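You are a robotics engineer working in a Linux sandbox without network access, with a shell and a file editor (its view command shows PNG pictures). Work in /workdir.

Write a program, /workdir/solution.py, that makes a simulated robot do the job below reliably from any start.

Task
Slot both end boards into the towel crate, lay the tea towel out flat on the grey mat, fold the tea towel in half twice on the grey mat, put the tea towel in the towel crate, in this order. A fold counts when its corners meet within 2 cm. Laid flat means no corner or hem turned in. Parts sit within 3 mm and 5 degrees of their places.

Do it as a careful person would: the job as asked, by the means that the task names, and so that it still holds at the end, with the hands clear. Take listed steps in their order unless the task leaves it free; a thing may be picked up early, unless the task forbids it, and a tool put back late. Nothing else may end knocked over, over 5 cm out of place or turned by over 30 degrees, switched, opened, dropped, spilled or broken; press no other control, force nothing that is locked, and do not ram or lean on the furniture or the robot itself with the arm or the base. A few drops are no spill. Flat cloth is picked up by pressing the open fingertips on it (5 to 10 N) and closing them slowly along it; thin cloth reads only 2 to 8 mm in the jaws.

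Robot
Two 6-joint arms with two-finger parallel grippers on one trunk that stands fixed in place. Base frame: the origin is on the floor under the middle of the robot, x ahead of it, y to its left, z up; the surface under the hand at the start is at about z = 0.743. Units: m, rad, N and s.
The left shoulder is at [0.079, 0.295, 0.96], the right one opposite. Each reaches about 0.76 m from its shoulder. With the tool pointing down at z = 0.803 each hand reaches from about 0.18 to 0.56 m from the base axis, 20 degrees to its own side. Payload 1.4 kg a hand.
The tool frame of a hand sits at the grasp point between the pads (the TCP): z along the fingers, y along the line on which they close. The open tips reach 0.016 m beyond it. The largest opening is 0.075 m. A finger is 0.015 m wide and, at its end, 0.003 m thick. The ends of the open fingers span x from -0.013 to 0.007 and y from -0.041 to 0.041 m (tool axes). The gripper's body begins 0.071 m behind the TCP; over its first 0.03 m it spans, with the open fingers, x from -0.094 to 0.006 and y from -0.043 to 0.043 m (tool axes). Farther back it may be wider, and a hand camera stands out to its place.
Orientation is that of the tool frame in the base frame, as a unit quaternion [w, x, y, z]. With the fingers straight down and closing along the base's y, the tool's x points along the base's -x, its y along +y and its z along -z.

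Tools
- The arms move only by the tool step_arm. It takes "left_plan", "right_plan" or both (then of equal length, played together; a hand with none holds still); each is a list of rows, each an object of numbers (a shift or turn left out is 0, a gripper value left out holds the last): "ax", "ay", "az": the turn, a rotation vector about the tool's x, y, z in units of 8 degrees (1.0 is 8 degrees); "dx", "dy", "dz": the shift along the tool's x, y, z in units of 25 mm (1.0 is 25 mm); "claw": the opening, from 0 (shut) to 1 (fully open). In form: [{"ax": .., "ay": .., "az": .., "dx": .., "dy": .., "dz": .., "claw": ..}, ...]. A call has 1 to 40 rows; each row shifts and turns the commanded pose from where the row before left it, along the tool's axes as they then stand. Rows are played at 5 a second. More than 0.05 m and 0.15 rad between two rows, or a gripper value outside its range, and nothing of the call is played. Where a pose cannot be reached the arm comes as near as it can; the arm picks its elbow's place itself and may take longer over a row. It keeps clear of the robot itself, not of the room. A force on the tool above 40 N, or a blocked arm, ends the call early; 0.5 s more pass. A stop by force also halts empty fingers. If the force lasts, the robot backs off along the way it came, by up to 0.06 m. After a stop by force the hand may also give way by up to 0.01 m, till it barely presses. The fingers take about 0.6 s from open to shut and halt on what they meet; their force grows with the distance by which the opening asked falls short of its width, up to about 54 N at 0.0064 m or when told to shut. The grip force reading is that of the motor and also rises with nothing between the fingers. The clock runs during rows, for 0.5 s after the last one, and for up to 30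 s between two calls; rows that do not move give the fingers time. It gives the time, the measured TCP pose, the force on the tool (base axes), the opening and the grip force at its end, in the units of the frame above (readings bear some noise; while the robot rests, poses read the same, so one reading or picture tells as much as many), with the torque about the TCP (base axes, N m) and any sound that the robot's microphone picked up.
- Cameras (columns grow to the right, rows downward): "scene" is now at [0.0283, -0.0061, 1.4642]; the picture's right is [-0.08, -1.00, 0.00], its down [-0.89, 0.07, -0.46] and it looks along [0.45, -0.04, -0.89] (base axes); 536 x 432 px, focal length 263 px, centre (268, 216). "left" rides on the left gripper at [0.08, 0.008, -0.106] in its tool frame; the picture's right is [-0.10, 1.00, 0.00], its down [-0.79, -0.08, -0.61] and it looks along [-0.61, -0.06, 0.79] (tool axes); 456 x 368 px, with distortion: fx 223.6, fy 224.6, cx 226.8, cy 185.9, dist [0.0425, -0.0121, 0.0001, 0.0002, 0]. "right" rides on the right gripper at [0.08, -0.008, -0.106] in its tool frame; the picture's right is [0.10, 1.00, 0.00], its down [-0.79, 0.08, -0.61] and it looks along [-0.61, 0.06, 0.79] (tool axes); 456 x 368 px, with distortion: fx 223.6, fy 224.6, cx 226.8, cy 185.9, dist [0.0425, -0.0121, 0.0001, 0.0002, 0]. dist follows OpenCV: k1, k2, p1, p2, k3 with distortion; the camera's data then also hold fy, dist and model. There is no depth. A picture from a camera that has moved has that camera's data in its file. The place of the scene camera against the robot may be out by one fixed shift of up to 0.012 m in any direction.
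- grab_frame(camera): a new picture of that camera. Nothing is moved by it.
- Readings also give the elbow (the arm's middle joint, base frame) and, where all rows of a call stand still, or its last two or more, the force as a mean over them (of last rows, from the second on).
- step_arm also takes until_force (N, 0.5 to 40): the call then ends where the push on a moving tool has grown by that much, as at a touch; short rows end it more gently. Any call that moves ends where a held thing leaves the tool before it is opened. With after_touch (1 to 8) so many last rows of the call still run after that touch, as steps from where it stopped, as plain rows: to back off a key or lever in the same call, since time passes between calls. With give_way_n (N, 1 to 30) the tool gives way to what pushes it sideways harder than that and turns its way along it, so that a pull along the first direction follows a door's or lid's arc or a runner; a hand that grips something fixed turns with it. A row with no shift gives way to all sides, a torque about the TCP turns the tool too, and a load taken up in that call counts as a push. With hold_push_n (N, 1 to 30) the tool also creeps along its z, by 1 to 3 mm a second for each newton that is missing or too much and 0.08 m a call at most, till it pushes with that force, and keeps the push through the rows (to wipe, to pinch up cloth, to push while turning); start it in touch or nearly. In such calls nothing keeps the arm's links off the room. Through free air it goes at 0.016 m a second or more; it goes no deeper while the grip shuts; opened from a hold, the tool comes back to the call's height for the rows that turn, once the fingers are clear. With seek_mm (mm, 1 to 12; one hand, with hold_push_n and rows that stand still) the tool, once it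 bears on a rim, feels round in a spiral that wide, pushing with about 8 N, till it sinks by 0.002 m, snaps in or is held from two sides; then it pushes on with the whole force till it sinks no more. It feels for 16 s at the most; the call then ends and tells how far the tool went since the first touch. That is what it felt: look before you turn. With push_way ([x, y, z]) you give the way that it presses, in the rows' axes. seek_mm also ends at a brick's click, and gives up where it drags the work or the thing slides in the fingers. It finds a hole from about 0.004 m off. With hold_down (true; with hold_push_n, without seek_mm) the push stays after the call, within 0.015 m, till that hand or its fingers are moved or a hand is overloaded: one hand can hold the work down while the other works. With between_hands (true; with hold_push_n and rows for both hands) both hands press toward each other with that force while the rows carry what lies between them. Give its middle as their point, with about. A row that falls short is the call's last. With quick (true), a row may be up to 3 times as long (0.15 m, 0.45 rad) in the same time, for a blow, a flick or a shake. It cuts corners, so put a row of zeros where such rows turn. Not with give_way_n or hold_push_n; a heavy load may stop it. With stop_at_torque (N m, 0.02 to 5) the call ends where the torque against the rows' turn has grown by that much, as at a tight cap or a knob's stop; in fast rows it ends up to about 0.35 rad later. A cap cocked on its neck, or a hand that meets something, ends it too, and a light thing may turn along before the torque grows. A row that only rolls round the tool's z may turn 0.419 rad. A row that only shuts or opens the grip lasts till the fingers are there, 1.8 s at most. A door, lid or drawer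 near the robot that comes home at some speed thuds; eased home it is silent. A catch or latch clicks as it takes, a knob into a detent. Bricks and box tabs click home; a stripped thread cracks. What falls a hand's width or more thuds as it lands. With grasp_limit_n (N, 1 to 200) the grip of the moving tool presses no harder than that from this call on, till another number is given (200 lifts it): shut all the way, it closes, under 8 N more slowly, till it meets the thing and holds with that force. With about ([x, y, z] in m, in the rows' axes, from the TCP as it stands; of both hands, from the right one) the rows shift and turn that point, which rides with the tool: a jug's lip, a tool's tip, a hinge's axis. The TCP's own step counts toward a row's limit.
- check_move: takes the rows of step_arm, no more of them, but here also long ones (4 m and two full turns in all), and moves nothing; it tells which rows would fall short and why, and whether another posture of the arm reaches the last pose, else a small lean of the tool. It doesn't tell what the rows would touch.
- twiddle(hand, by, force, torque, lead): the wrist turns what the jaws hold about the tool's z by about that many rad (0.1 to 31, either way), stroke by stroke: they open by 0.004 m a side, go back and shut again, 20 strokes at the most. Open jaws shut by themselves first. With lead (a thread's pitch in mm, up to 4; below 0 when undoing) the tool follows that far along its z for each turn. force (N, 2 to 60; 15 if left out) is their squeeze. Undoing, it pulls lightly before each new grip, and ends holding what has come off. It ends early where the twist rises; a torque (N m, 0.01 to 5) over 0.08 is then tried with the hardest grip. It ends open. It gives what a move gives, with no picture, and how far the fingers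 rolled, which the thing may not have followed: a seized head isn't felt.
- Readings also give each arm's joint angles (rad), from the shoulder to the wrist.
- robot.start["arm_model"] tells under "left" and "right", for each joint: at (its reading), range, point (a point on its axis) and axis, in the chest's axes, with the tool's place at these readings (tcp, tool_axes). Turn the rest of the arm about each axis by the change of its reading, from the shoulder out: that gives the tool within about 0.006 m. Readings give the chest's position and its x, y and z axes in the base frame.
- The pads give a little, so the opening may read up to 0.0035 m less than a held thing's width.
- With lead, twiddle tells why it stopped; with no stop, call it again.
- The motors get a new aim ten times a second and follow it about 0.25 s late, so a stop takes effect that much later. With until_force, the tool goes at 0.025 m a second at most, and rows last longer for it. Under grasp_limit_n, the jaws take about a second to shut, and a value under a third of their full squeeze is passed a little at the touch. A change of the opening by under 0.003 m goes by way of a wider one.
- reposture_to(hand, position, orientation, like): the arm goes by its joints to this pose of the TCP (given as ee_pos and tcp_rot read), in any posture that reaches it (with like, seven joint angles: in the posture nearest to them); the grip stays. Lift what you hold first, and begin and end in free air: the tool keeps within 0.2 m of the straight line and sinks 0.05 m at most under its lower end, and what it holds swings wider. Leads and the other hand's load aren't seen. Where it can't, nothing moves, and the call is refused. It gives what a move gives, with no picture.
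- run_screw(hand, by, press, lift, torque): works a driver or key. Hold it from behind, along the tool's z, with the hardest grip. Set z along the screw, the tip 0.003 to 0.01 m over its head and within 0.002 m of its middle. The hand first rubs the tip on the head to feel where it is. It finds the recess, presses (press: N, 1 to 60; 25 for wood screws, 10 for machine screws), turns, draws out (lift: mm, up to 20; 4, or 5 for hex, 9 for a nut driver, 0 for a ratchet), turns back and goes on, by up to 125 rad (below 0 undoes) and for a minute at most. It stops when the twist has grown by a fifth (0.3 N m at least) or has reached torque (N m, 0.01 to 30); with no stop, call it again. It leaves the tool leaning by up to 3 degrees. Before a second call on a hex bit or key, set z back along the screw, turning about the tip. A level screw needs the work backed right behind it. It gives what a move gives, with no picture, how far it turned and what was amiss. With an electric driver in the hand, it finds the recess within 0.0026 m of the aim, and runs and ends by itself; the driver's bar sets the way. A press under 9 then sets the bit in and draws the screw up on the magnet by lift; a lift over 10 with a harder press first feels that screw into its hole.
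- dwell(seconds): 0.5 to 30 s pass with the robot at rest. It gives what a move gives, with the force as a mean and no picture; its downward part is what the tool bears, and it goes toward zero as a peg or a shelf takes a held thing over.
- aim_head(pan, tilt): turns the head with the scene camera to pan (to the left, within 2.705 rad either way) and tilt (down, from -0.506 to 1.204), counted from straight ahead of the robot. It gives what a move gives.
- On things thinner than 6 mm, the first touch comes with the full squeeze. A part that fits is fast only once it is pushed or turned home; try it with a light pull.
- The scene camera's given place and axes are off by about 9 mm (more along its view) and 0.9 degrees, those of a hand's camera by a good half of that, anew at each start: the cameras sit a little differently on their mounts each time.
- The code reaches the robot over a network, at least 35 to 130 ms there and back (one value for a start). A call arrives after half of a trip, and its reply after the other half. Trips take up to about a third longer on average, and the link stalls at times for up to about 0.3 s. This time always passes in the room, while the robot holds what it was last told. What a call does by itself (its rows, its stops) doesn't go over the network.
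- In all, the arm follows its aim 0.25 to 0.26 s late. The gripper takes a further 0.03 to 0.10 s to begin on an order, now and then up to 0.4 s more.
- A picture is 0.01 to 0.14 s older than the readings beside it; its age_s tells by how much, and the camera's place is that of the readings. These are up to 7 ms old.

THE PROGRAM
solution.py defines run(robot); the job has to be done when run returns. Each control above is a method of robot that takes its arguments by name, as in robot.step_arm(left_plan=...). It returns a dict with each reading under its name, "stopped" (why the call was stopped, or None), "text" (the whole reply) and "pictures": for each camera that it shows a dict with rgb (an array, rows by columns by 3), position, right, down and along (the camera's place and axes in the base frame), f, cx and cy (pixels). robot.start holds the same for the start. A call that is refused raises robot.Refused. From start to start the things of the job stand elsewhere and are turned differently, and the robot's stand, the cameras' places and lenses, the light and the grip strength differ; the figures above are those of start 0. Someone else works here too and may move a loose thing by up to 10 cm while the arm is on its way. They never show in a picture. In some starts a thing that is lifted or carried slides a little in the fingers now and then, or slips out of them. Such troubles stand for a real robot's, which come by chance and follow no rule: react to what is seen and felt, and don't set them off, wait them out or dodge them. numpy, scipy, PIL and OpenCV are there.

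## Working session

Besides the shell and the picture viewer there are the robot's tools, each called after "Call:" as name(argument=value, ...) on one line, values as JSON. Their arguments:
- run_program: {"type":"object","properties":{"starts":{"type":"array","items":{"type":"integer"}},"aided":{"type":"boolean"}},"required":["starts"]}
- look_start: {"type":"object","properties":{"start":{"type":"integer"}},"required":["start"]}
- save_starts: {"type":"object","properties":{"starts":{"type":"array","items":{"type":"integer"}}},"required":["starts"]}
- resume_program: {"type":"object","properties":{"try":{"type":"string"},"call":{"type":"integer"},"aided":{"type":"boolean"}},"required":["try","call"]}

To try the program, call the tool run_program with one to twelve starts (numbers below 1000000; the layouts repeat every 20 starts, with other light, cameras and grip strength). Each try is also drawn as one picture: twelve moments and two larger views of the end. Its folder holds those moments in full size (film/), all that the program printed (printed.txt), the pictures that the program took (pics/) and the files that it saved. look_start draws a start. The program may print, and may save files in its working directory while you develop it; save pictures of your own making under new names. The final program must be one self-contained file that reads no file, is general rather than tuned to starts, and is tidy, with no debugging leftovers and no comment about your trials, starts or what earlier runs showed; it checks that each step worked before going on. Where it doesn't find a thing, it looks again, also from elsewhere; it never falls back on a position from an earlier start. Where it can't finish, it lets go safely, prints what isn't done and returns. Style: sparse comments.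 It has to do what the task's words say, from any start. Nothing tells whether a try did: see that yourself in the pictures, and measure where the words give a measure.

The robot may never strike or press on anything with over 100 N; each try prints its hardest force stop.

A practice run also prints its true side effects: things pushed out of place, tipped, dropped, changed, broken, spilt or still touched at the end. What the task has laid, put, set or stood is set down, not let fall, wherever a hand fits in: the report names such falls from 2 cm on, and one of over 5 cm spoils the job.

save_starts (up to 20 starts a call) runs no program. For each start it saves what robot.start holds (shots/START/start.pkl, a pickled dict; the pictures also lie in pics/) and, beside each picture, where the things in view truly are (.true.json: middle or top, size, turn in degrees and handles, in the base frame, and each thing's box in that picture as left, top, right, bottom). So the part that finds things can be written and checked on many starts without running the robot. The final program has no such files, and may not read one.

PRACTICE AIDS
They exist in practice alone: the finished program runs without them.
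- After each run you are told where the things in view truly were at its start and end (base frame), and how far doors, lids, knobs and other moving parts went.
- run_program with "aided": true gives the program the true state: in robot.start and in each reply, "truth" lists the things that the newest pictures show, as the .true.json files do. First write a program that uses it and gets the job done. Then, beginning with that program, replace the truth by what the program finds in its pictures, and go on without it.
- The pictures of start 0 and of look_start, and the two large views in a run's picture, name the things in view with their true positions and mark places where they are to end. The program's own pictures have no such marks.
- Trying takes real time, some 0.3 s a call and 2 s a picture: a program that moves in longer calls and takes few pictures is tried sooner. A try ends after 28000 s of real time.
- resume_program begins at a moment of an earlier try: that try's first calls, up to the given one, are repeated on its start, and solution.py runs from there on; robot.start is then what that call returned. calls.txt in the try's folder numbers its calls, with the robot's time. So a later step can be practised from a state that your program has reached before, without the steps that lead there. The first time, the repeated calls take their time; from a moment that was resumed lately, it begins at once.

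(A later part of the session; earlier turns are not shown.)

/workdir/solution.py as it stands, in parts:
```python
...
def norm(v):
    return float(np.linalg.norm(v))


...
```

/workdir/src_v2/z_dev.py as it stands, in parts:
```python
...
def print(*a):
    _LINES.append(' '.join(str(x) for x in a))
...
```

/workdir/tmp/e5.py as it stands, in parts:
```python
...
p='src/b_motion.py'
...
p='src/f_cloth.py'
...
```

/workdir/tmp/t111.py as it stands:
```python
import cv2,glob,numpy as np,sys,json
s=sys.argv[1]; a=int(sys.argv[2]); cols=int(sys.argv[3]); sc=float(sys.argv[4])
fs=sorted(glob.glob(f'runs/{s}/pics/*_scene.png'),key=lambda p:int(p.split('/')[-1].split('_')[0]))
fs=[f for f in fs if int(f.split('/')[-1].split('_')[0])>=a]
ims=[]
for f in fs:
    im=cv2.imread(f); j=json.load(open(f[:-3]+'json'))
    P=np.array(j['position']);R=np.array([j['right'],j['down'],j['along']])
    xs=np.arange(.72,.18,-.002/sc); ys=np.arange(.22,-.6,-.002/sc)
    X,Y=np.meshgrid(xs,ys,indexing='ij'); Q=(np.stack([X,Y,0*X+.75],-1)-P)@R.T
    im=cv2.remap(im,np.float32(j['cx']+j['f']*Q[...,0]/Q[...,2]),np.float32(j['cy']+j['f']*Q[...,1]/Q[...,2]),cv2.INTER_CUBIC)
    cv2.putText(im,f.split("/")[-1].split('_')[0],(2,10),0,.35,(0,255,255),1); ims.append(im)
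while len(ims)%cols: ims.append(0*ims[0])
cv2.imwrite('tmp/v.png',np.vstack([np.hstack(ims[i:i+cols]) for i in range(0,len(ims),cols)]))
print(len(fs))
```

Call:
run_program(starts=[177,192,193,194,195,196,197,198,199,200,201,202], aided=false)

```text
start 177: the program ran to its end; ended at 4890 s after 2420 calls; force stops 1, the hardest at 40 N; side effects: none; picture: runs/110_start177/film.png
truly, at the start (base frame, m): end board middle [0.269, 0.319, 0.778], turned -80.0 degrees; end board middle [0.318, 0.328, 0.778], turned -80.0 degrees; tea towel middle [0.498, 0.309, 0.759], its own corners [[0.451, 0.386, 0.741], [0.403, 0.274, 0.741], [0.595, 0.3, 0.741], [0.554, 0.376, 0.741]], 24% lying open; grey mat top [0.445, -0.07, 0.743], turned -90.0 degrees; towel crate top [0.405, -0.465, 0.748], turned -90.0 degrees; board rest middle [0.294, 0.323, 0.75], turned -80.0 degrees
truly, at the end (base frame, m): end board middle [0.242, -0.461, 0.781], turned 89.0 degrees; end board middle [0.572, -0.467, 0.781], turned -91.0 degrees; tea towel middle [0.403, -0.056, 0.747], its own corners [[0.251, -0.281, 0.744], [0.558, -0.25, 0.744], [0.544, 0.173, 0.744], [0.298, 0.115, 0.744]], 88% lying open; grey mat top [0.445, -0.07, 0.743], turned -90.0 degrees; towel crate top [0.407, -0.464, 0.748], turned -91.0 degrees; board rest middle [0.293, 0.323, 0.75], turned -78.0 degrees; towel crate middle [0.407, -0.464, 0.77], turned -91.0 degrees
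Not done: lay the towel out flat; fold it once; fold it twice; put it in the crate

start 192: the program ran to its end; ended at 858 s after 436 calls; force stops 0; side effects: none; picture: runs/110_start192/film.png
truly, at the start (base frame, m): end board middle [0.289, 0.331, 0.778], turned -100.0 degrees; end board middle [0.338, 0.322, 0.778], turned -100.0 degrees; tea towel middle [0.498, 0.309, 0.759], its own corners [[0.451, 0.386, 0.741], [0.403, 0.274, 0.741], [0.595, 0.3, 0.741], [0.554, 0.376, 0.741]], 24% lying open; grey mat top [0.445, -0.07, 0.743], turned -90.0 degrees; towel crate top [0.405, -0.465, 0.748], turned -90.0 degrees; board rest middle [0.314, 0.326, 0.75], turned -100.0 degrees
truly, at the end (base frame, m): end board middle [0.24, -0.465, 0.781], turned 90.0 degrees; end board middle [0.57, -0.465, 0.781], turned -90.0 degrees; tea towel middle [0.393, -0.467, 0.752], its own corners [[0.469, -0.363, 0.755], [0.467, -0.37, 0.756], [0.476, -0.368, 0.749], [0.475, -0.367, 0.752]], 26% lying open; grey mat top [0.445, -0.07, 0.743], turned -90.0 degrees; towel crate top [0.405, -0.465, 0.748], turned -90.0 degrees; towel crate middle [0.405, -0.465, 0.77], turned -90.0 degrees; board rest middle [0.309, 0.327, 0.75], turned -100.0 degrees
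Done.

start 193: the program ran to its end; ended at 887 s after 452 calls; force stops 0; side effects: none; picture: runs/110_start193/film.png
truly, at the start (base frame, m): end board middle [0.277, 0.35, 0.778], turned -110.0 degrees; end board middle [0.324, 0.333, 0.778], turned -110.0 degrees; tea towel middle [0.498, 0.309, 0.759], its own corners [[0.451, 0.386, 0.741], [0.403, 0.274, 0.741], [0.595, 0.3, 0.741], [0.554, 0.376, 0.741]], 24% lying open; grey mat top [0.445, -0.07, 0.743], turned -90.0 degrees; towel crate top [0.405, -0.465, 0.748], turned -90.0 degrees; board rest middle [0.301, 0.342, 0.75], turned -110.0 degrees; towel crate middle [0.405, -0.465, 0.77], turned -90.0 degrees
truly, at the end (base frame, m): end board middle [0.24, -0.464, 0.781], turned 90.0 degrees; end board middle [0.57, -0.466, 0.781], turned -90.0 degrees; tea towel middle [0.41, -0.451, 0.752], its own corners [[0.493, -0.351, 0.754], [0.496, -0.351, 0.759], [0.484, -0.352, 0.749], [0.488, -0.348, 0.751]], 25% lying open; grey mat top [0.445, -0.07, 0.743], turned -90.0 degrees; towel crate top [0.405, -0.465, 0.748], turned -90.0 degrees; towel crate middle [0.405, -0.465, 0.77], turned -90.0 degrees; board rest middle [0.299, 0.343, 0.75], turned -110.0 degrees
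Done.

start 194: the program ran to its end; ended at 1121 s after 531 calls; force stops 0; side effects: none; picture: runs/110_start194/film.png
truly, at the start (base frame, m): end board middle [0.302, 0.314, 0.778], turned -90.0 degrees; end board middle [0.352, 0.315, 0.778], turned -90.0 degrees; tea towel middle [0.498, 0.309, 0.759], its own corners [[0.451, 0.386, 0.741], [0.403, 0.274, 0.741], [0.595, 0.3, 0.741], [0.554, 0.376, 0.741]], 24% lying open; grey mat top [0.445, -0.07, 0.743], turned -90.0 degrees; board rest middle [0.327, 0.315, 0.75], turned -90.0 degrees
truly, at the end (base frame, m): end board middle [0.24, -0.465, 0.781], turned 90.0 degrees; end board middle [0.57, -0.466, 0.781], turned -90.0 degrees; tea towel middle [0.402, -0.461, 0.753], its own corners [[0.475, -0.357, 0.762], [0.476, -0.361, 0.756], [0.476, -0.348, 0.751], [0.478, -0.359, 0.749]], 26% lying open; grey mat top [0.445, -0.07, 0.743], turned -90.0 degrees; towel crate top [0.405, -0.465, 0.748], turned -90.0 degrees; towel crate middle [0.405, -0.465, 0.77], turned -90.0 degrees; board rest middle [0.326, 0.315, 0.75], turned -89.0 degrees
Done.

start 195: the program ran to its end; ended at 791 s after 408 calls; force stops 0; side effects: none; picture: runs/110_start195/film.png
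truly, at the start (base frame, m): end board middle [0.276, 0.369, 0.778], turned -85.0 degrees; end board middle [0.326, 0.374, 0.778], turned -85.0 degrees; tea towel middle [0.498, 0.309, 0.759], its own corners [[0.451, 0.386, 0.741], [0.403, 0.274, 0.741], [0.595, 0.3, 0.741], [0.554, 0.376, 0.741]], 24% lying open; grey mat top [0.445, -0.07, 0.743], turned -90.0 degrees; towel crate top [0.405, -0.465, 0.748], turned -90.0 degrees; board rest middle [0.301, 0.372, 0.75], turned -85.0 degrees; towel crate middle [0.405, -0.465, 0.77], turned -90.0 degrees
truly, at the end (base frame, m): end board middle [0.24, -0.464, 0.781], turned 90.0 degrees; end board middle [0.57, -0.466, 0.781], turned -90.0 degrees; tea towel middle [0.41, -0.474, 0.754], its own corners [[0.488, -0.375, 0.755], [0.491, -0.393, 0.753], [0.479, -0.35, 0.749], [0.485, -0.376, 0.751]], 26% lying open; grey mat top [0.445, -0.07, 0.743], turned -90.0 degrees; towel crate top [0.405, -0.465, 0.748], turned -90.0 degrees; towel crate middle [0.405, -0.465, 0.77], turned -90.0 degrees; board rest middle [0.3, 0.372, 0.75], turned -84.0 degrees
Done.

start 196: the program ran to its end; ended at 1545 s after 740 calls; force stops 1, the hardest at 45 N; side effects: none; picture: runs/110_start196/film.png
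truly, at the start (base frame, m): end board middle [0.285, 0.325, 0.778], turned -110.0 degrees; end board middle [0.332, 0.309, 0.778], turned -110.0 degrees; tea towel middle [0.498, 0.309, 0.759], its own corners [[0.451, 0.386, 0.741], [0.403, 0.274, 0.741], [0.595, 0.3, 0.741], [0.554, 0.376, 0.741]], 24% lying open; grey mat top [0.445, -0.07, 0.743], turned -90.0 degrees; towel crate top [0.405, -0.465, 0.748], turned -90.0 degrees; board rest middle [0.309, 0.317, 0.75], turned -110.0 degrees
truly, at the end (base frame, m): end board middle [0.24, -0.464, 0.781], turned -90.0 degrees; end board middle [0.57, -0.466, 0.781], turned -90.0 degrees; tea towel middle [0.409, -0.461, 0.753], its own corners [[0.477, -0.354, 0.754], [0.476, -0.358, 0.756], [0.479, -0.349, 0.75], [0.482, -0.357, 0.753]], 25% lying open; grey mat top [0.445, -0.07, 0.743], turned -90.0 degrees; towel crate top [0.405, -0.465, 0.748], turned -90.0 degrees; towel crate middle [0.405, -0.465, 0.77], turned -90.0 degrees; board rest middle [0.308, 0.317, 0.75], turned -107.0 degrees
Done.

start 197: the program ran to its end; ended at 691 s after 357 calls; force stops 1, the hardest at 40 N; side effects: none; picture: runs/110_start197/film.png
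truly, at the start (base frame, m): end board middle [0.269, 0.319, 0.778], turned -80.0 degrees; end board middle [0.318, 0.328, 0.778], turned -80.0 degrees; tea towel middle [0.498, 0.309, 0.759], its own corners [[0.451, 0.386, 0.741], [0.403, 0.274, 0.741], [0.595, 0.3, 0.741], [0.554, 0.376, 0.741]], 24% lying open; grey mat top [0.445, -0.07, 0.743], turned -90.0 degrees; towel crate top [0.405, -0.465, 0.748], turned -90.0 degrees; board rest middle [0.294, 0.323, 0.75], turned -80.0 degrees; towel crate middle [0.405, -0.465, 0.77], turned -90.0 degrees
truly, at the end (base frame, m): end board middle [0.24, -0.464, 0.781], turned 90.0 degrees; end board middle [0.57, -0.465, 0.781], turned -90.0 degrees; tea towel middle [0.4, -0.464, 0.752], its own corners [[0.47, -0.359, 0.753], [0.471, -0.361, 0.762], [0.472, -0.354, 0.749], [0.471, -0.354, 0.752]], 26% lying open; grey mat top [0.445, -0.07, 0.743], turned -90.0 degrees; towel crate top [0.405, -0.465, 0.748], turned -90.0 degrees; towel crate middle [0.405, -0.465, 0.77], turned -90.0 degrees; board rest middle [0.293, 0.323, 0.75], turned -79.0 degrees
Done.

start 198: the program ran to its end; ended at 1380 s after 703 calls; force stops 1, the hardest at 40 N; side effects: none; picture: runs/110_start198/film.png
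truly, at the start (base frame, m): end board middle [0.217, 0.347, 0.778], turned -95.0 degrees; end board middle [0.267, 0.343, 0.778], turned -95.0 degrees; tea towel middle [0.498, 0.309, 0.759], its own corners [[0.451, 0.386, 0.741], [0.403, 0.274, 0.741], [0.595, 0.3, 0.741], [0.554, 0.376, 0.741]], 24% lying open; grey mat top [0.445, -0.07, 0.743], turned -90.0 degrees; towel crate top [0.405, -0.465, 0.748], turned -90.0 degrees; board rest middle [0.242, 0.345, 0.75], turned -95.0 degrees; towel crate middle [0.405, -0.465, 0.77], turned -90.0 degrees
truly, at the end (base frame, m): end board middle [0.24, -0.463, 0.781], turned 90.0 degrees; end board middle [0.57, -0.465, 0.781], turned -90.0 degrees; tea towel middle [0.416, -0.463, 0.754], its own corners [[0.501, -0.372, 0.761], [0.499, -0.366, 0.758], [0.5, -0.364, 0.75], [0.5, -0.369, 0.749]], 24% lying open; grey mat top [0.445, -0.07, 0.743], turned -90.0 degrees; towel crate top [0.405, -0.465, 0.748], turned -90.0 degrees; board rest middle [0.241, 0.346, 0.75], turned -91.0 degrees; towel crate middle [0.405, -0.465, 0.77], turned -90.0 degrees
Done.

start 199: the program ran to its end; ended at 591 s after 313 calls; force stops 0; side effects: none; picture: runs/110_start199/film.png
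truly, at the start (base frame, m): end board middle [0.251, 0.337, 0.778], turned -95.0 degrees; end board middle [0.301, 0.332, 0.778], turned -95.0 degrees; tea towel middle [0.498, 0.309, 0.759], its own corners [[0.451, 0.386, 0.741], [0.403, 0.274, 0.741], [0.595, 0.3, 0.741], [0.554, 0.376, 0.741]], 24% lying open; grey mat top [0.445, -0.07, 0.743], turned -90.0 degrees; towel crate top [0.405, -0.465, 0.748], turned -90.0 degrees; board rest middle [0.276, 0.335, 0.75], turned -95.0 degrees
truly, at the end (base frame, m): end board middle [0.239, -0.464, 0.781], turned 90.0 degrees; end board middle [0.57, -0.466, 0.781], turned -90.0 degrees; tea towel middle [0.407, -0.469, 0.753], its own corners [[0.488, -0.371, 0.759], [0.488, -0.378, 0.753], [0.487, -0.365, 0.751], [0.485, -0.365, 0.749]], 26% lying open; grey mat top [0.445, -0.07, 0.743], turned -90.0 degrees; towel crate top [0.405, -0.465, 0.748], turned -90.0 degrees; towel crate middle [0.405, -0.465, 0.77], turned -90.0 degrees; board rest middle [0.276, 0.335, 0.75], turned -95.0 degrees
Done.

start 200: the program ran to its end; ended at 615 s after 312 calls; force stops 0; side effects: none; picture: runs/110_start200/film.png
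truly, at the start (base frame, m): end board middle [0.254, 0.306, 0.778], turned -67.0 degrees; end board middle [0.3, 0.326, 0.778], turned -67.0 degrees; tea towel middle [0.498, 0.309, 0.759], its own corners [[0.451, 0.386, 0.741], [0.403, 0.274, 0.741], [0.595, 0.3, 0.741], [0.554, 0.376, 0.741]], 24% lying open; grey mat top [0.445, -0.07, 0.743], turned -90.0 degrees; towel crate top [0.405, -0.465, 0.748], turned -90.0 degrees; board rest middle [0.277, 0.316, 0.75], turned -67.0 degrees; towel crate middle [0.405, -0.465, 0.77], turned -90.0 degrees
truly, at the end (base frame, m): end board middle [0.24, -0.465, 0.781], turned 90.0 degrees; end board middle [0.57, -0.465, 0.781], turned -90.0 degrees; tea towel middle [0.405, -0.458, 0.752], its own corners [[0.487, -0.358, 0.754], [0.49, -0.359, 0.757], [0.482, -0.356, 0.749], [0.487, -0.357, 0.752]], 26% lying open; grey mat top [0.445, -0.07, 0.743], turned -90.0 degrees; towel crate top [0.405, -0.465, 0.748], turned -90.0 degrees; towel crate middle [0.405, -0.465, 0.77], turned -90.0 degrees; board rest middle [0.276, 0.316, 0.75], turned -67.0 degrees
Done.

start 201: the program ran to its end; ended at 780 s after 397 calls; force stops 0; side effects: none; picture: runs/110_start201/film.png
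truly, at the start (base frame, m): end board middle [0.223, 0.329, 0.778], turned -82.0 degrees; end board middle [0.273, 0.336, 0.778], turned -82.0 degrees; tea towel middle [0.498, 0.309, 0.759], its own corners [[0.451, 0.386, 0.741], [0.403, 0.274, 0.741], [0.595, 0.3, 0.741], [0.554, 0.376, 0.741]], 24% lying open; grey mat top [0.445, -0.07, 0.743], turned -90.0 degrees; towel crate top [0.405, -0.465, 0.748], turned -90.0 degrees; board rest middle [0.248, 0.332, 0.75], turned -82.0 degrees
truly, at the end (base frame, m): end board middle [0.24, -0.464, 0.781], turned 90.0 degrees; end board middle [0.57, -0.466, 0.781], turned -90.0 degrees; tea towel middle [0.401, -0.458, 0.752], its own corners [[0.473, -0.351, 0.758], [0.472, -0.35, 0.753], [0.469, -0.349, 0.753], [0.473, -0.349, 0.749]], 26% lying open; grey mat top [0.445, -0.07, 0.743], turned -90.0 degrees; towel crate top [0.405, -0.465, 0.748], turned -90.0 degrees; board rest middle [0.248, 0.333, 0.75], turned -82.0 degrees; towel crate middle [0.405, -0.465, 0.77], turned -90.0 degrees
Done.

start 202: the program ran to its end; ended at 1838 s after 861 calls; force stops 0; side effects: none; picture: runs/110_start202/film.png
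truly, at the start (base frame, m): end board middle [0.265, 0.355, 0.778], turned -102.0 degrees; end board middle [0.314, 0.344, 0.778], turned -102.0 degrees; tea towel middle [0.498, 0.309, 0.759], its own corners [[0.451, 0.386, 0.741], [0.403, 0.274, 0.741], [0.595, 0.3, 0.741], [0.554, 0.376, 0.741]], 24% lying open; grey mat top [0.445, -0.07, 0.743], turned -90.0 degrees; towel crate top [0.405, -0.465, 0.748], turned -90.0 degrees; board rest middle [0.29, 0.35, 0.75], turned -102.0 degrees; towel crate middle [0.405, -0.465, 0.77], turned -90.0 degrees
truly, at the end (base frame, m): end board middle [0.239, -0.465, 0.781], turned 90.0 degrees; end board middle [0.569, -0.466, 0.781], turned -90.0 degrees; tea towel middle [0.401, -0.469, 0.754], its own corners [[0.472, -0.362, 0.75], [0.471, -0.36, 0.752], [0.477, -0.375, 0.751], [0.471, -0.366, 0.753]], 24% lying open; grey mat top [0.445, -0.07, 0.743], turned -90.0 degrees; towel crate top [0.405, -0.465, 0.748], turned -90.0 degrees; towel crate middle [0.405, -0.465, 0.77], turned -90.0 degrees; board rest middle [0.291, 0.349, 0.75], turned -101.0 degrees
Done.
```

```bash
cd /workdir; cmp solution.py final_v2.py && echo same; python3 - <<'E'
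import numpy as np
C={192:[[0.469,-0.363,0.755],[0.467,-0.37,0.756],[0.476,-0.368,0.749],[0.475,-0.367,0.752]],
193:[[0.493,-0.351,0.754],[0.496,-0.351,0.759],[0.484,-0.352,0.749],[0.488,-0.348,0.751]],
194:[[0.475,-0.357,0.762],[0.476,-0.361,0.756],[0.476,-0.348,0.751],[0.478,-0.359,0.749]],
195:[[0.488,-0.375,0.755],[0.491,-0.393,0.753],[0.479,-0.35,0.749],[0.485,-0.376,0.751]],
196:[[0.477,-0.354,0.754],[0.476,-0.358,0.756],[0.479,-0.349,0.75],[0.482,-0.357,0.753]],
197:[[0.47,-0.359,0.753],[0.471,-0.361,0.762],[0.472,-0.354,0.749],[0.471,-0.354,0.752]],
198:[[0.501,-0.372,0.761],[0.499,-0.366,0.758],[0.5,-0.364,0.75],[0.5,-0.369,0.749]],
199:[[0.488,-0.371,0.759],[0.488,-0.378,0.753],[0.487,-0.365,0.751],[0.485,-0.365,0.749]],
200:[[0.487,-0.358,0.754],[0.49,-0.359,0.757],[0.482,-0.356,0.749],[0.487,-0.357,0.752]],
201:[[0.473,-0.351,0.758],[0.472,-0.35,0.753],[0.469,-0.349,0.753],[0.473,-0.349,0.749]],
202:[[0.472,-0.362,0.75],[0.471,-0.36,0.752],[0.477,-0.375,0.751],[0.471,-0.366,0.753]]}
for k,c in C.items():
    c=np.array(c); d=c[:,None]-c
    print(k,round(1000*np.linalg.norm(d[...,:2],axis=2).max()),round(1000*np.linalg.norm(d,axis=2).max()))
E
cat tmp/t112.py; for d in runs/110_*; do echo $d $(grep -ci "left the tool" $d/calls.txt) $(grep -ci "thud" $d/calls.txt); done; head -5 runs/110_start195/calls.txt | cut -c1-200; timeout 60 ./py tmp/t112.py 110 0; cp tmp/v.png tmp/flats.png; timeout 60 ./py tmp/t112.py 110 1; cp tmp/v.png tmp/strips.png; timeout 60 ./py tmp/t111.py 110_start177 140 16 0.27; cp tmp/v.png tmp/s177.png
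```

```text
same
192 9 12
193 12 16
194 13 14
195 45 45
196 9 11
197 7 15
198 8 14
199 13 14
200 9 12
201 4 9
202 16 16
import cv2,glob,numpy as np,sys,json
run=sys.argv[1]
def top(f,step=.0012,xr=(.66,.2),yr=(.2,-.33)):
    im=cv2.imread(f); j=json.load(open(f[:-3]+'json'))
    P=np.array(j['position']);R=np.array([j['right'],j['down'],j['along']])
    X,Y=np.meshgrid(np.arange(*xr,-step),np.arange(*yr,-step),indexing='ij'); Q=(np.stack([X,Y,0*X+.745],-1)-P)@R.T
    return cv2.remap(im,np.float32(j['cx']+j['f']*Q[...,0]/Q[...,2]),np.float32(j['cy']+j['f']*Q[...,1]/Q[...,2]),cv2.INTER_CUBIC)
def shape(f):
    im=top(f,.002).astype(int); m=(im[...,2]>im[...,0]*1.0+25)&(im[...,2]>im[...,1]+25)&(abs(im[...,1]-im[...,0])<25)
    m=cv2.morphologyEx(m.astype('u1'),cv2.MORPH_CLOSE,np.ones((21,21)))
    if m.sum()<100: return 0,0,0
    r=sorted(cv2.minAreaRect(cv2.findNonZero(m))[1]); return r[1]*2,r[0]*2,m.sum()*4/438/317
ims=[]
for d in sorted(glob.glob(f'runs/{run}_start*')):
    fs=sorted(glob.glob(f'{d}/pics/*_scene.png'),key=lambda p:int(p.split('/')[-1].split('_')[0]))
    S=[shape(f) for f in fs]
    k=[i for i in range(1,len(fs)) if S[i][0]>380 and 110<S[i][1]<190 and S[i-1][2]>.7]
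    if not k: print(d,'none'); continue
    i=k[-1]-1+int(sys.argv[2]); im=top(fs[i],.00133); cv2.putText(im,d[-3:]+' '+fs[i].split('/')[-1],(2,12),0,.45,(0,255,255),1); ims.append(im)
while len(ims)%4: ims.append(0*ims[0])
cv2.imwrite('tmp/v.png',np.vstack([np.hstack(ims[i:i+4]) for i in range(0,len(ims),4)]))
runs/110_start177 0 0
runs/110_start192 0 0
runs/110_start193 0 0
runs/110_start194 0 0
runs/110_start195 0 0
runs/110_start196 0 0
runs/110_start197 0 0
runs/110_start198 0 0
runs/110_start199 0 0
runs/110_start200 0 0
runs/110_start201 0 0
runs/110_start202 0 0
1 3.3 s step_arm
2 4.4 s aim_head
3 4.5 s grab_frame
4 7.4 s step_arm
5 7.4 s grab_frame
204
```

View /workdir/tmp/flats.png

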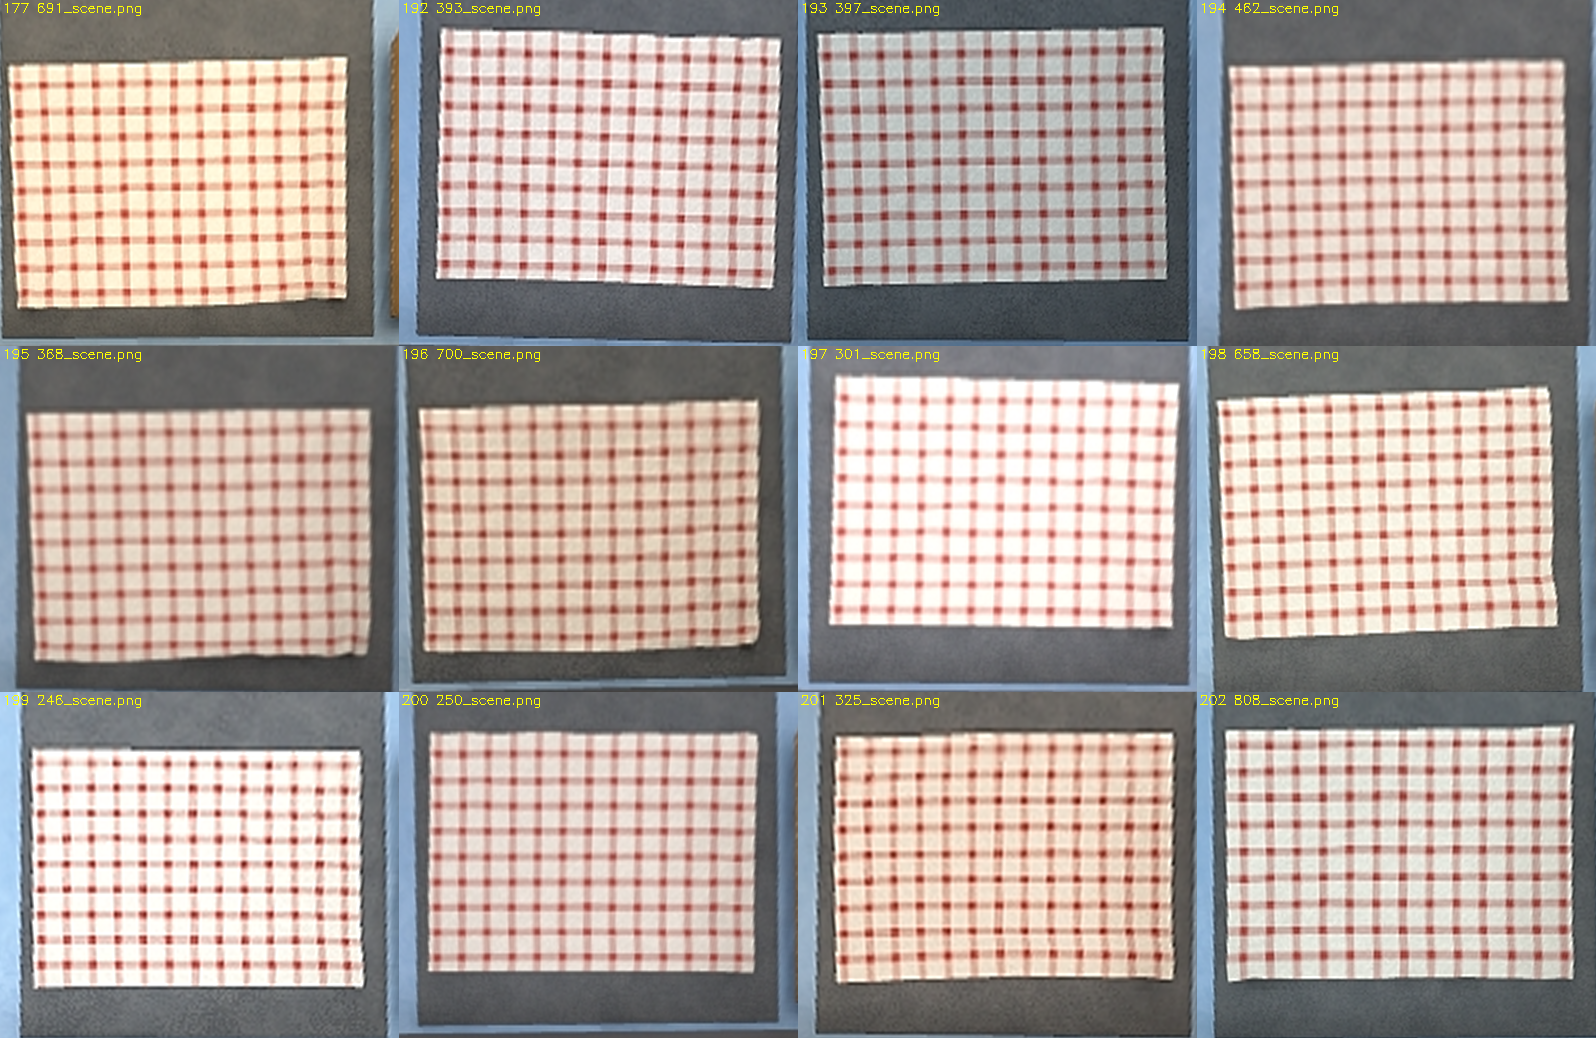

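View /workdir/tmp/strips.png

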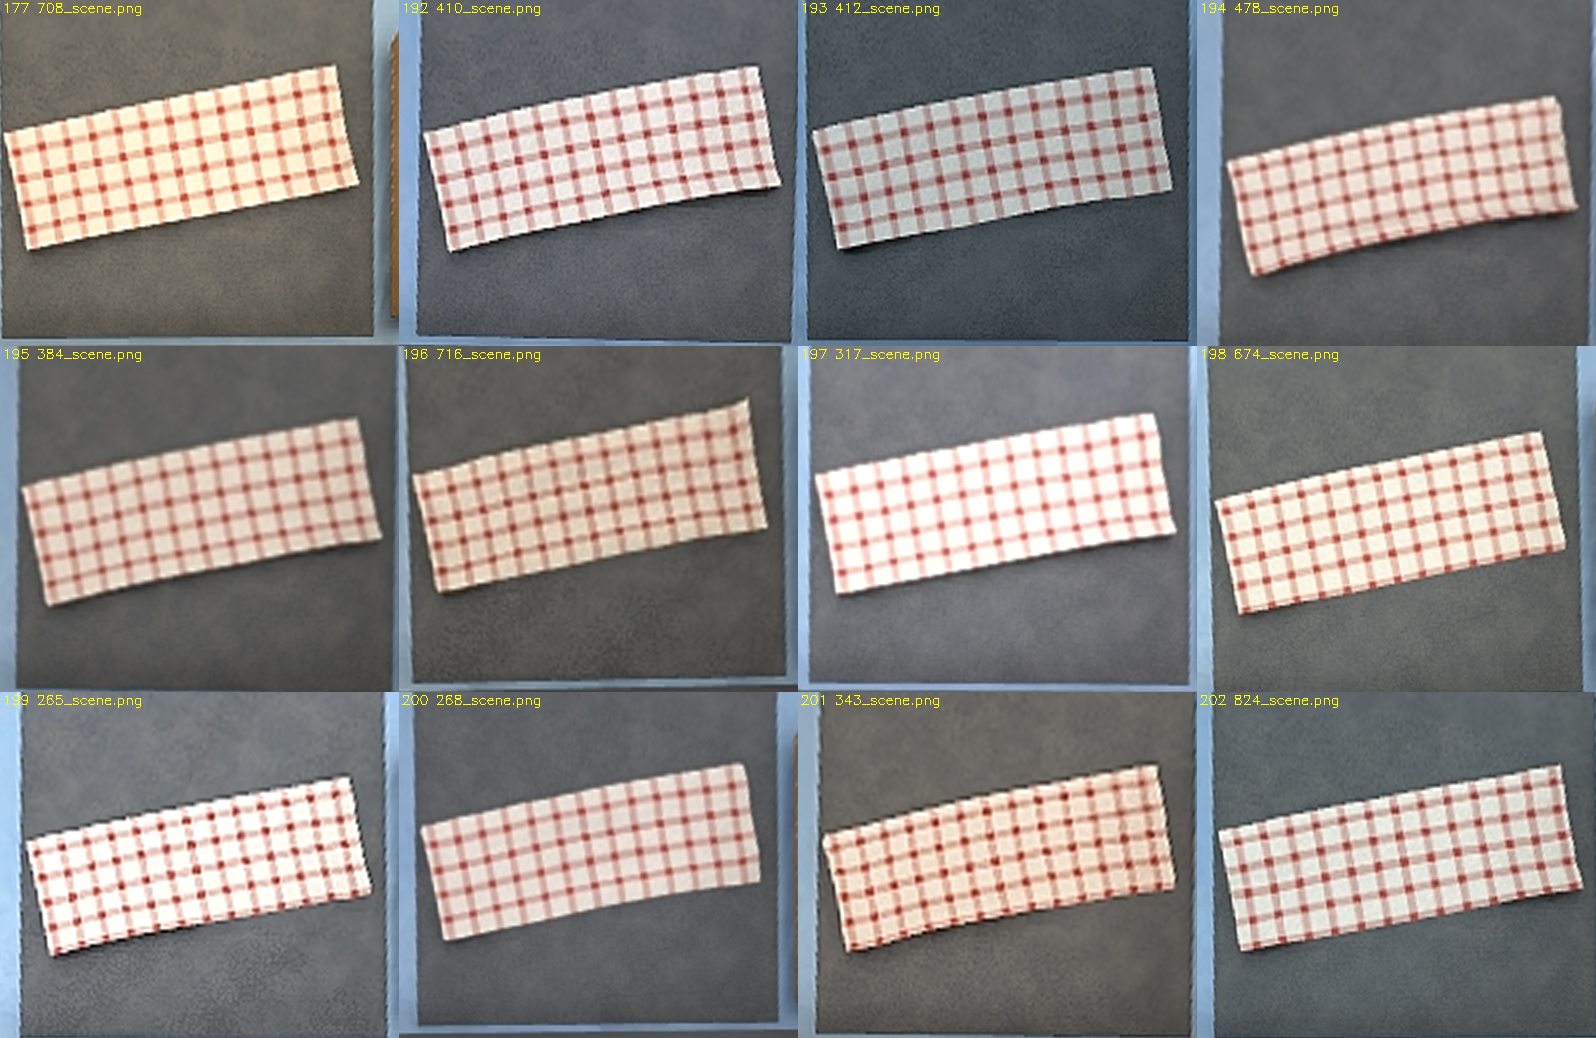

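View /workdir/tmp/s177.png

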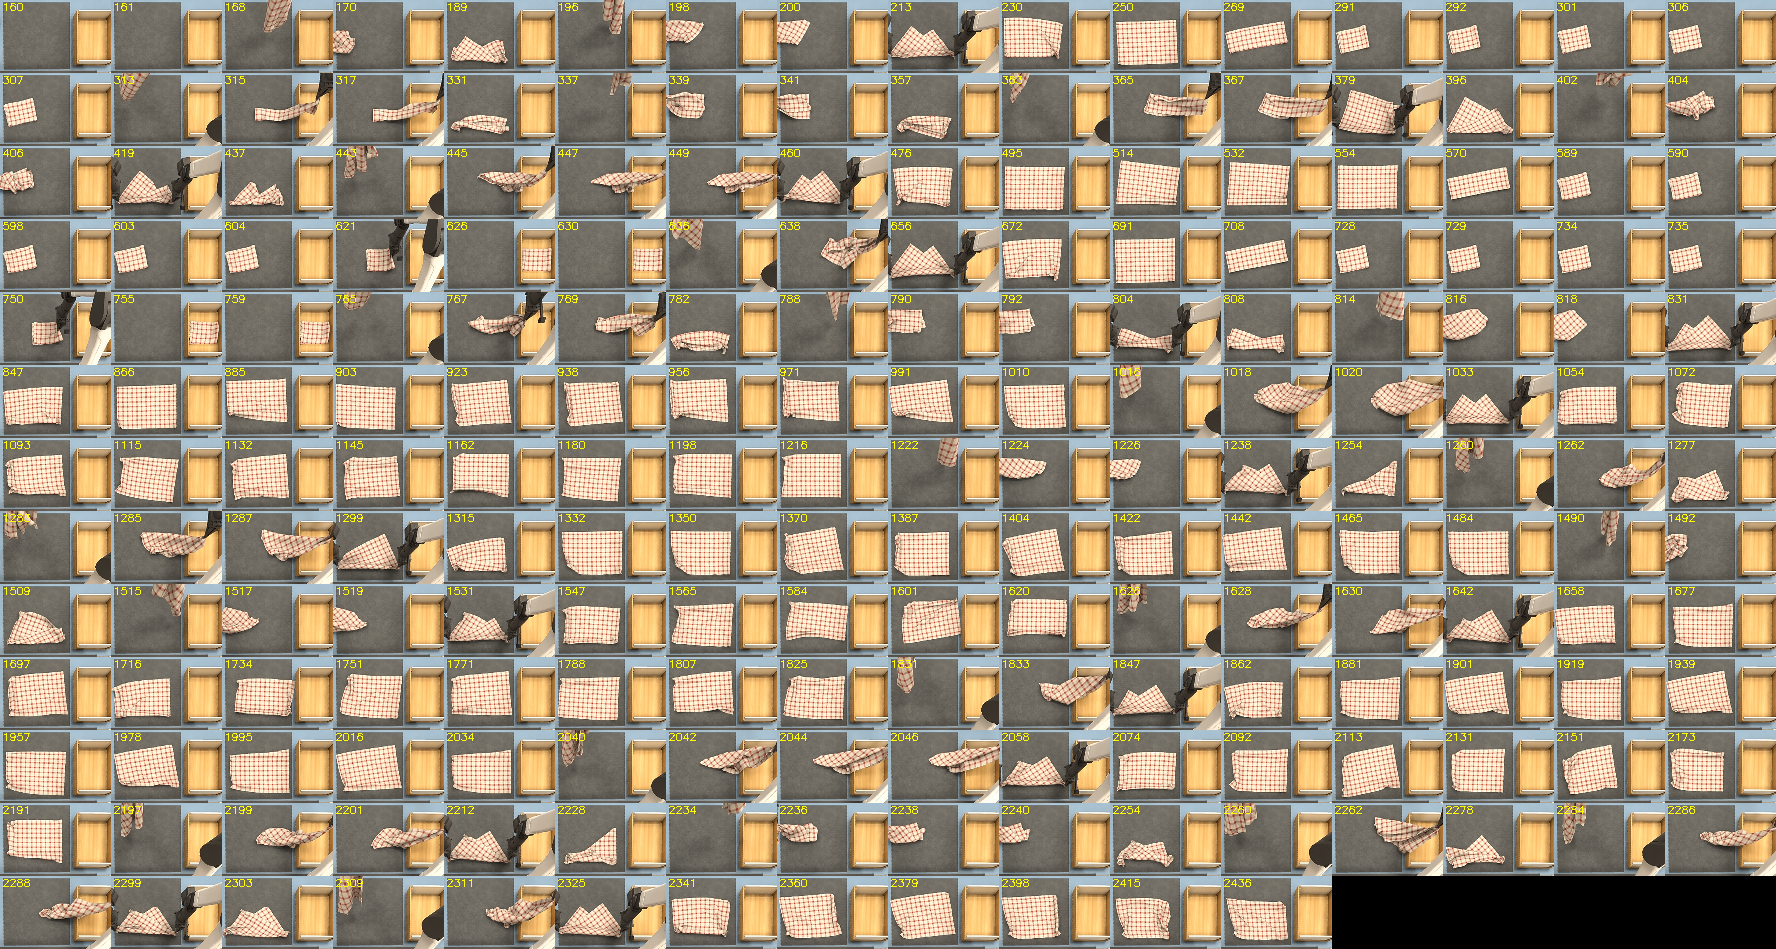

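```bash
cd /workdir; timeout 30 python3 - <<'E'
import cv2,glob,numpy as np
n=lambda p:int(p.split('/')[-1].split('_')[0])
a=sorted(glob.glob('runs/110_start177/pics/*_right.png'),key=n); b=sorted(glob.glob('runs/110_start195/pics/*_right.png'),key=n)
fs=[f for f in a if 626<n(f)<630 or 755<n(f)<759]+b[-2:]
ims=[]
for f in fs:
    im=cv2.imread(f); cv2.putText(im,f[14:17]+' '+str(n(f)),(4,16),0,.6,(255,0,0),2); ims.append(im)
cv2.imwrite('tmp/last.png',np.hstack(ims))
E
cmp solution.py final_v2.py && echo "solution.py is the version that was run"
```

```text
solution.py is the version that was run
```

View /workdir/tmp/last.png

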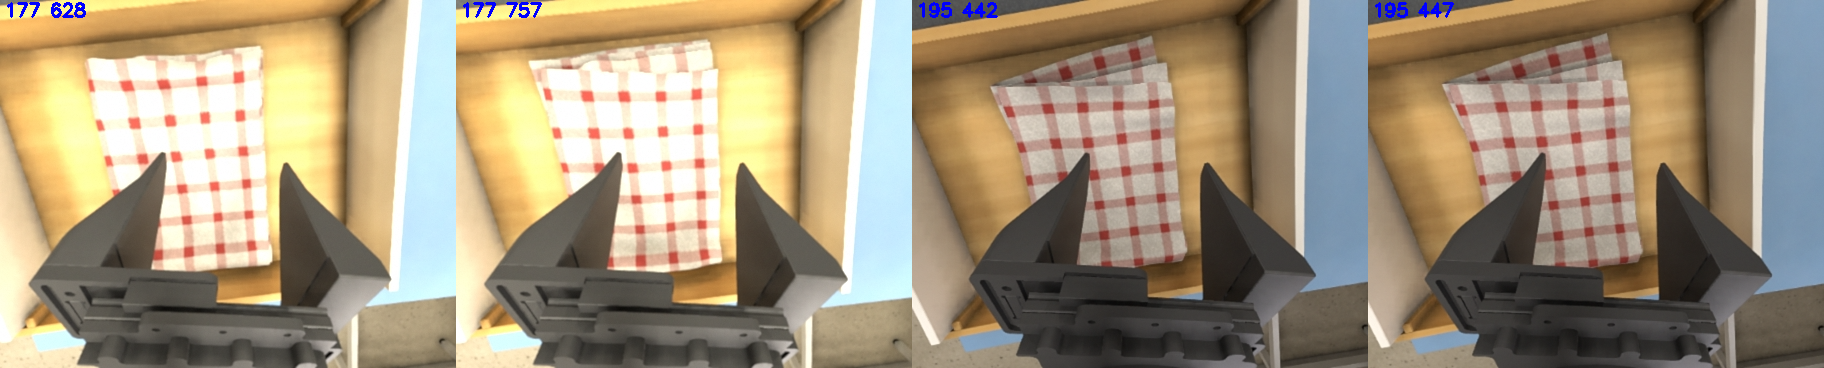

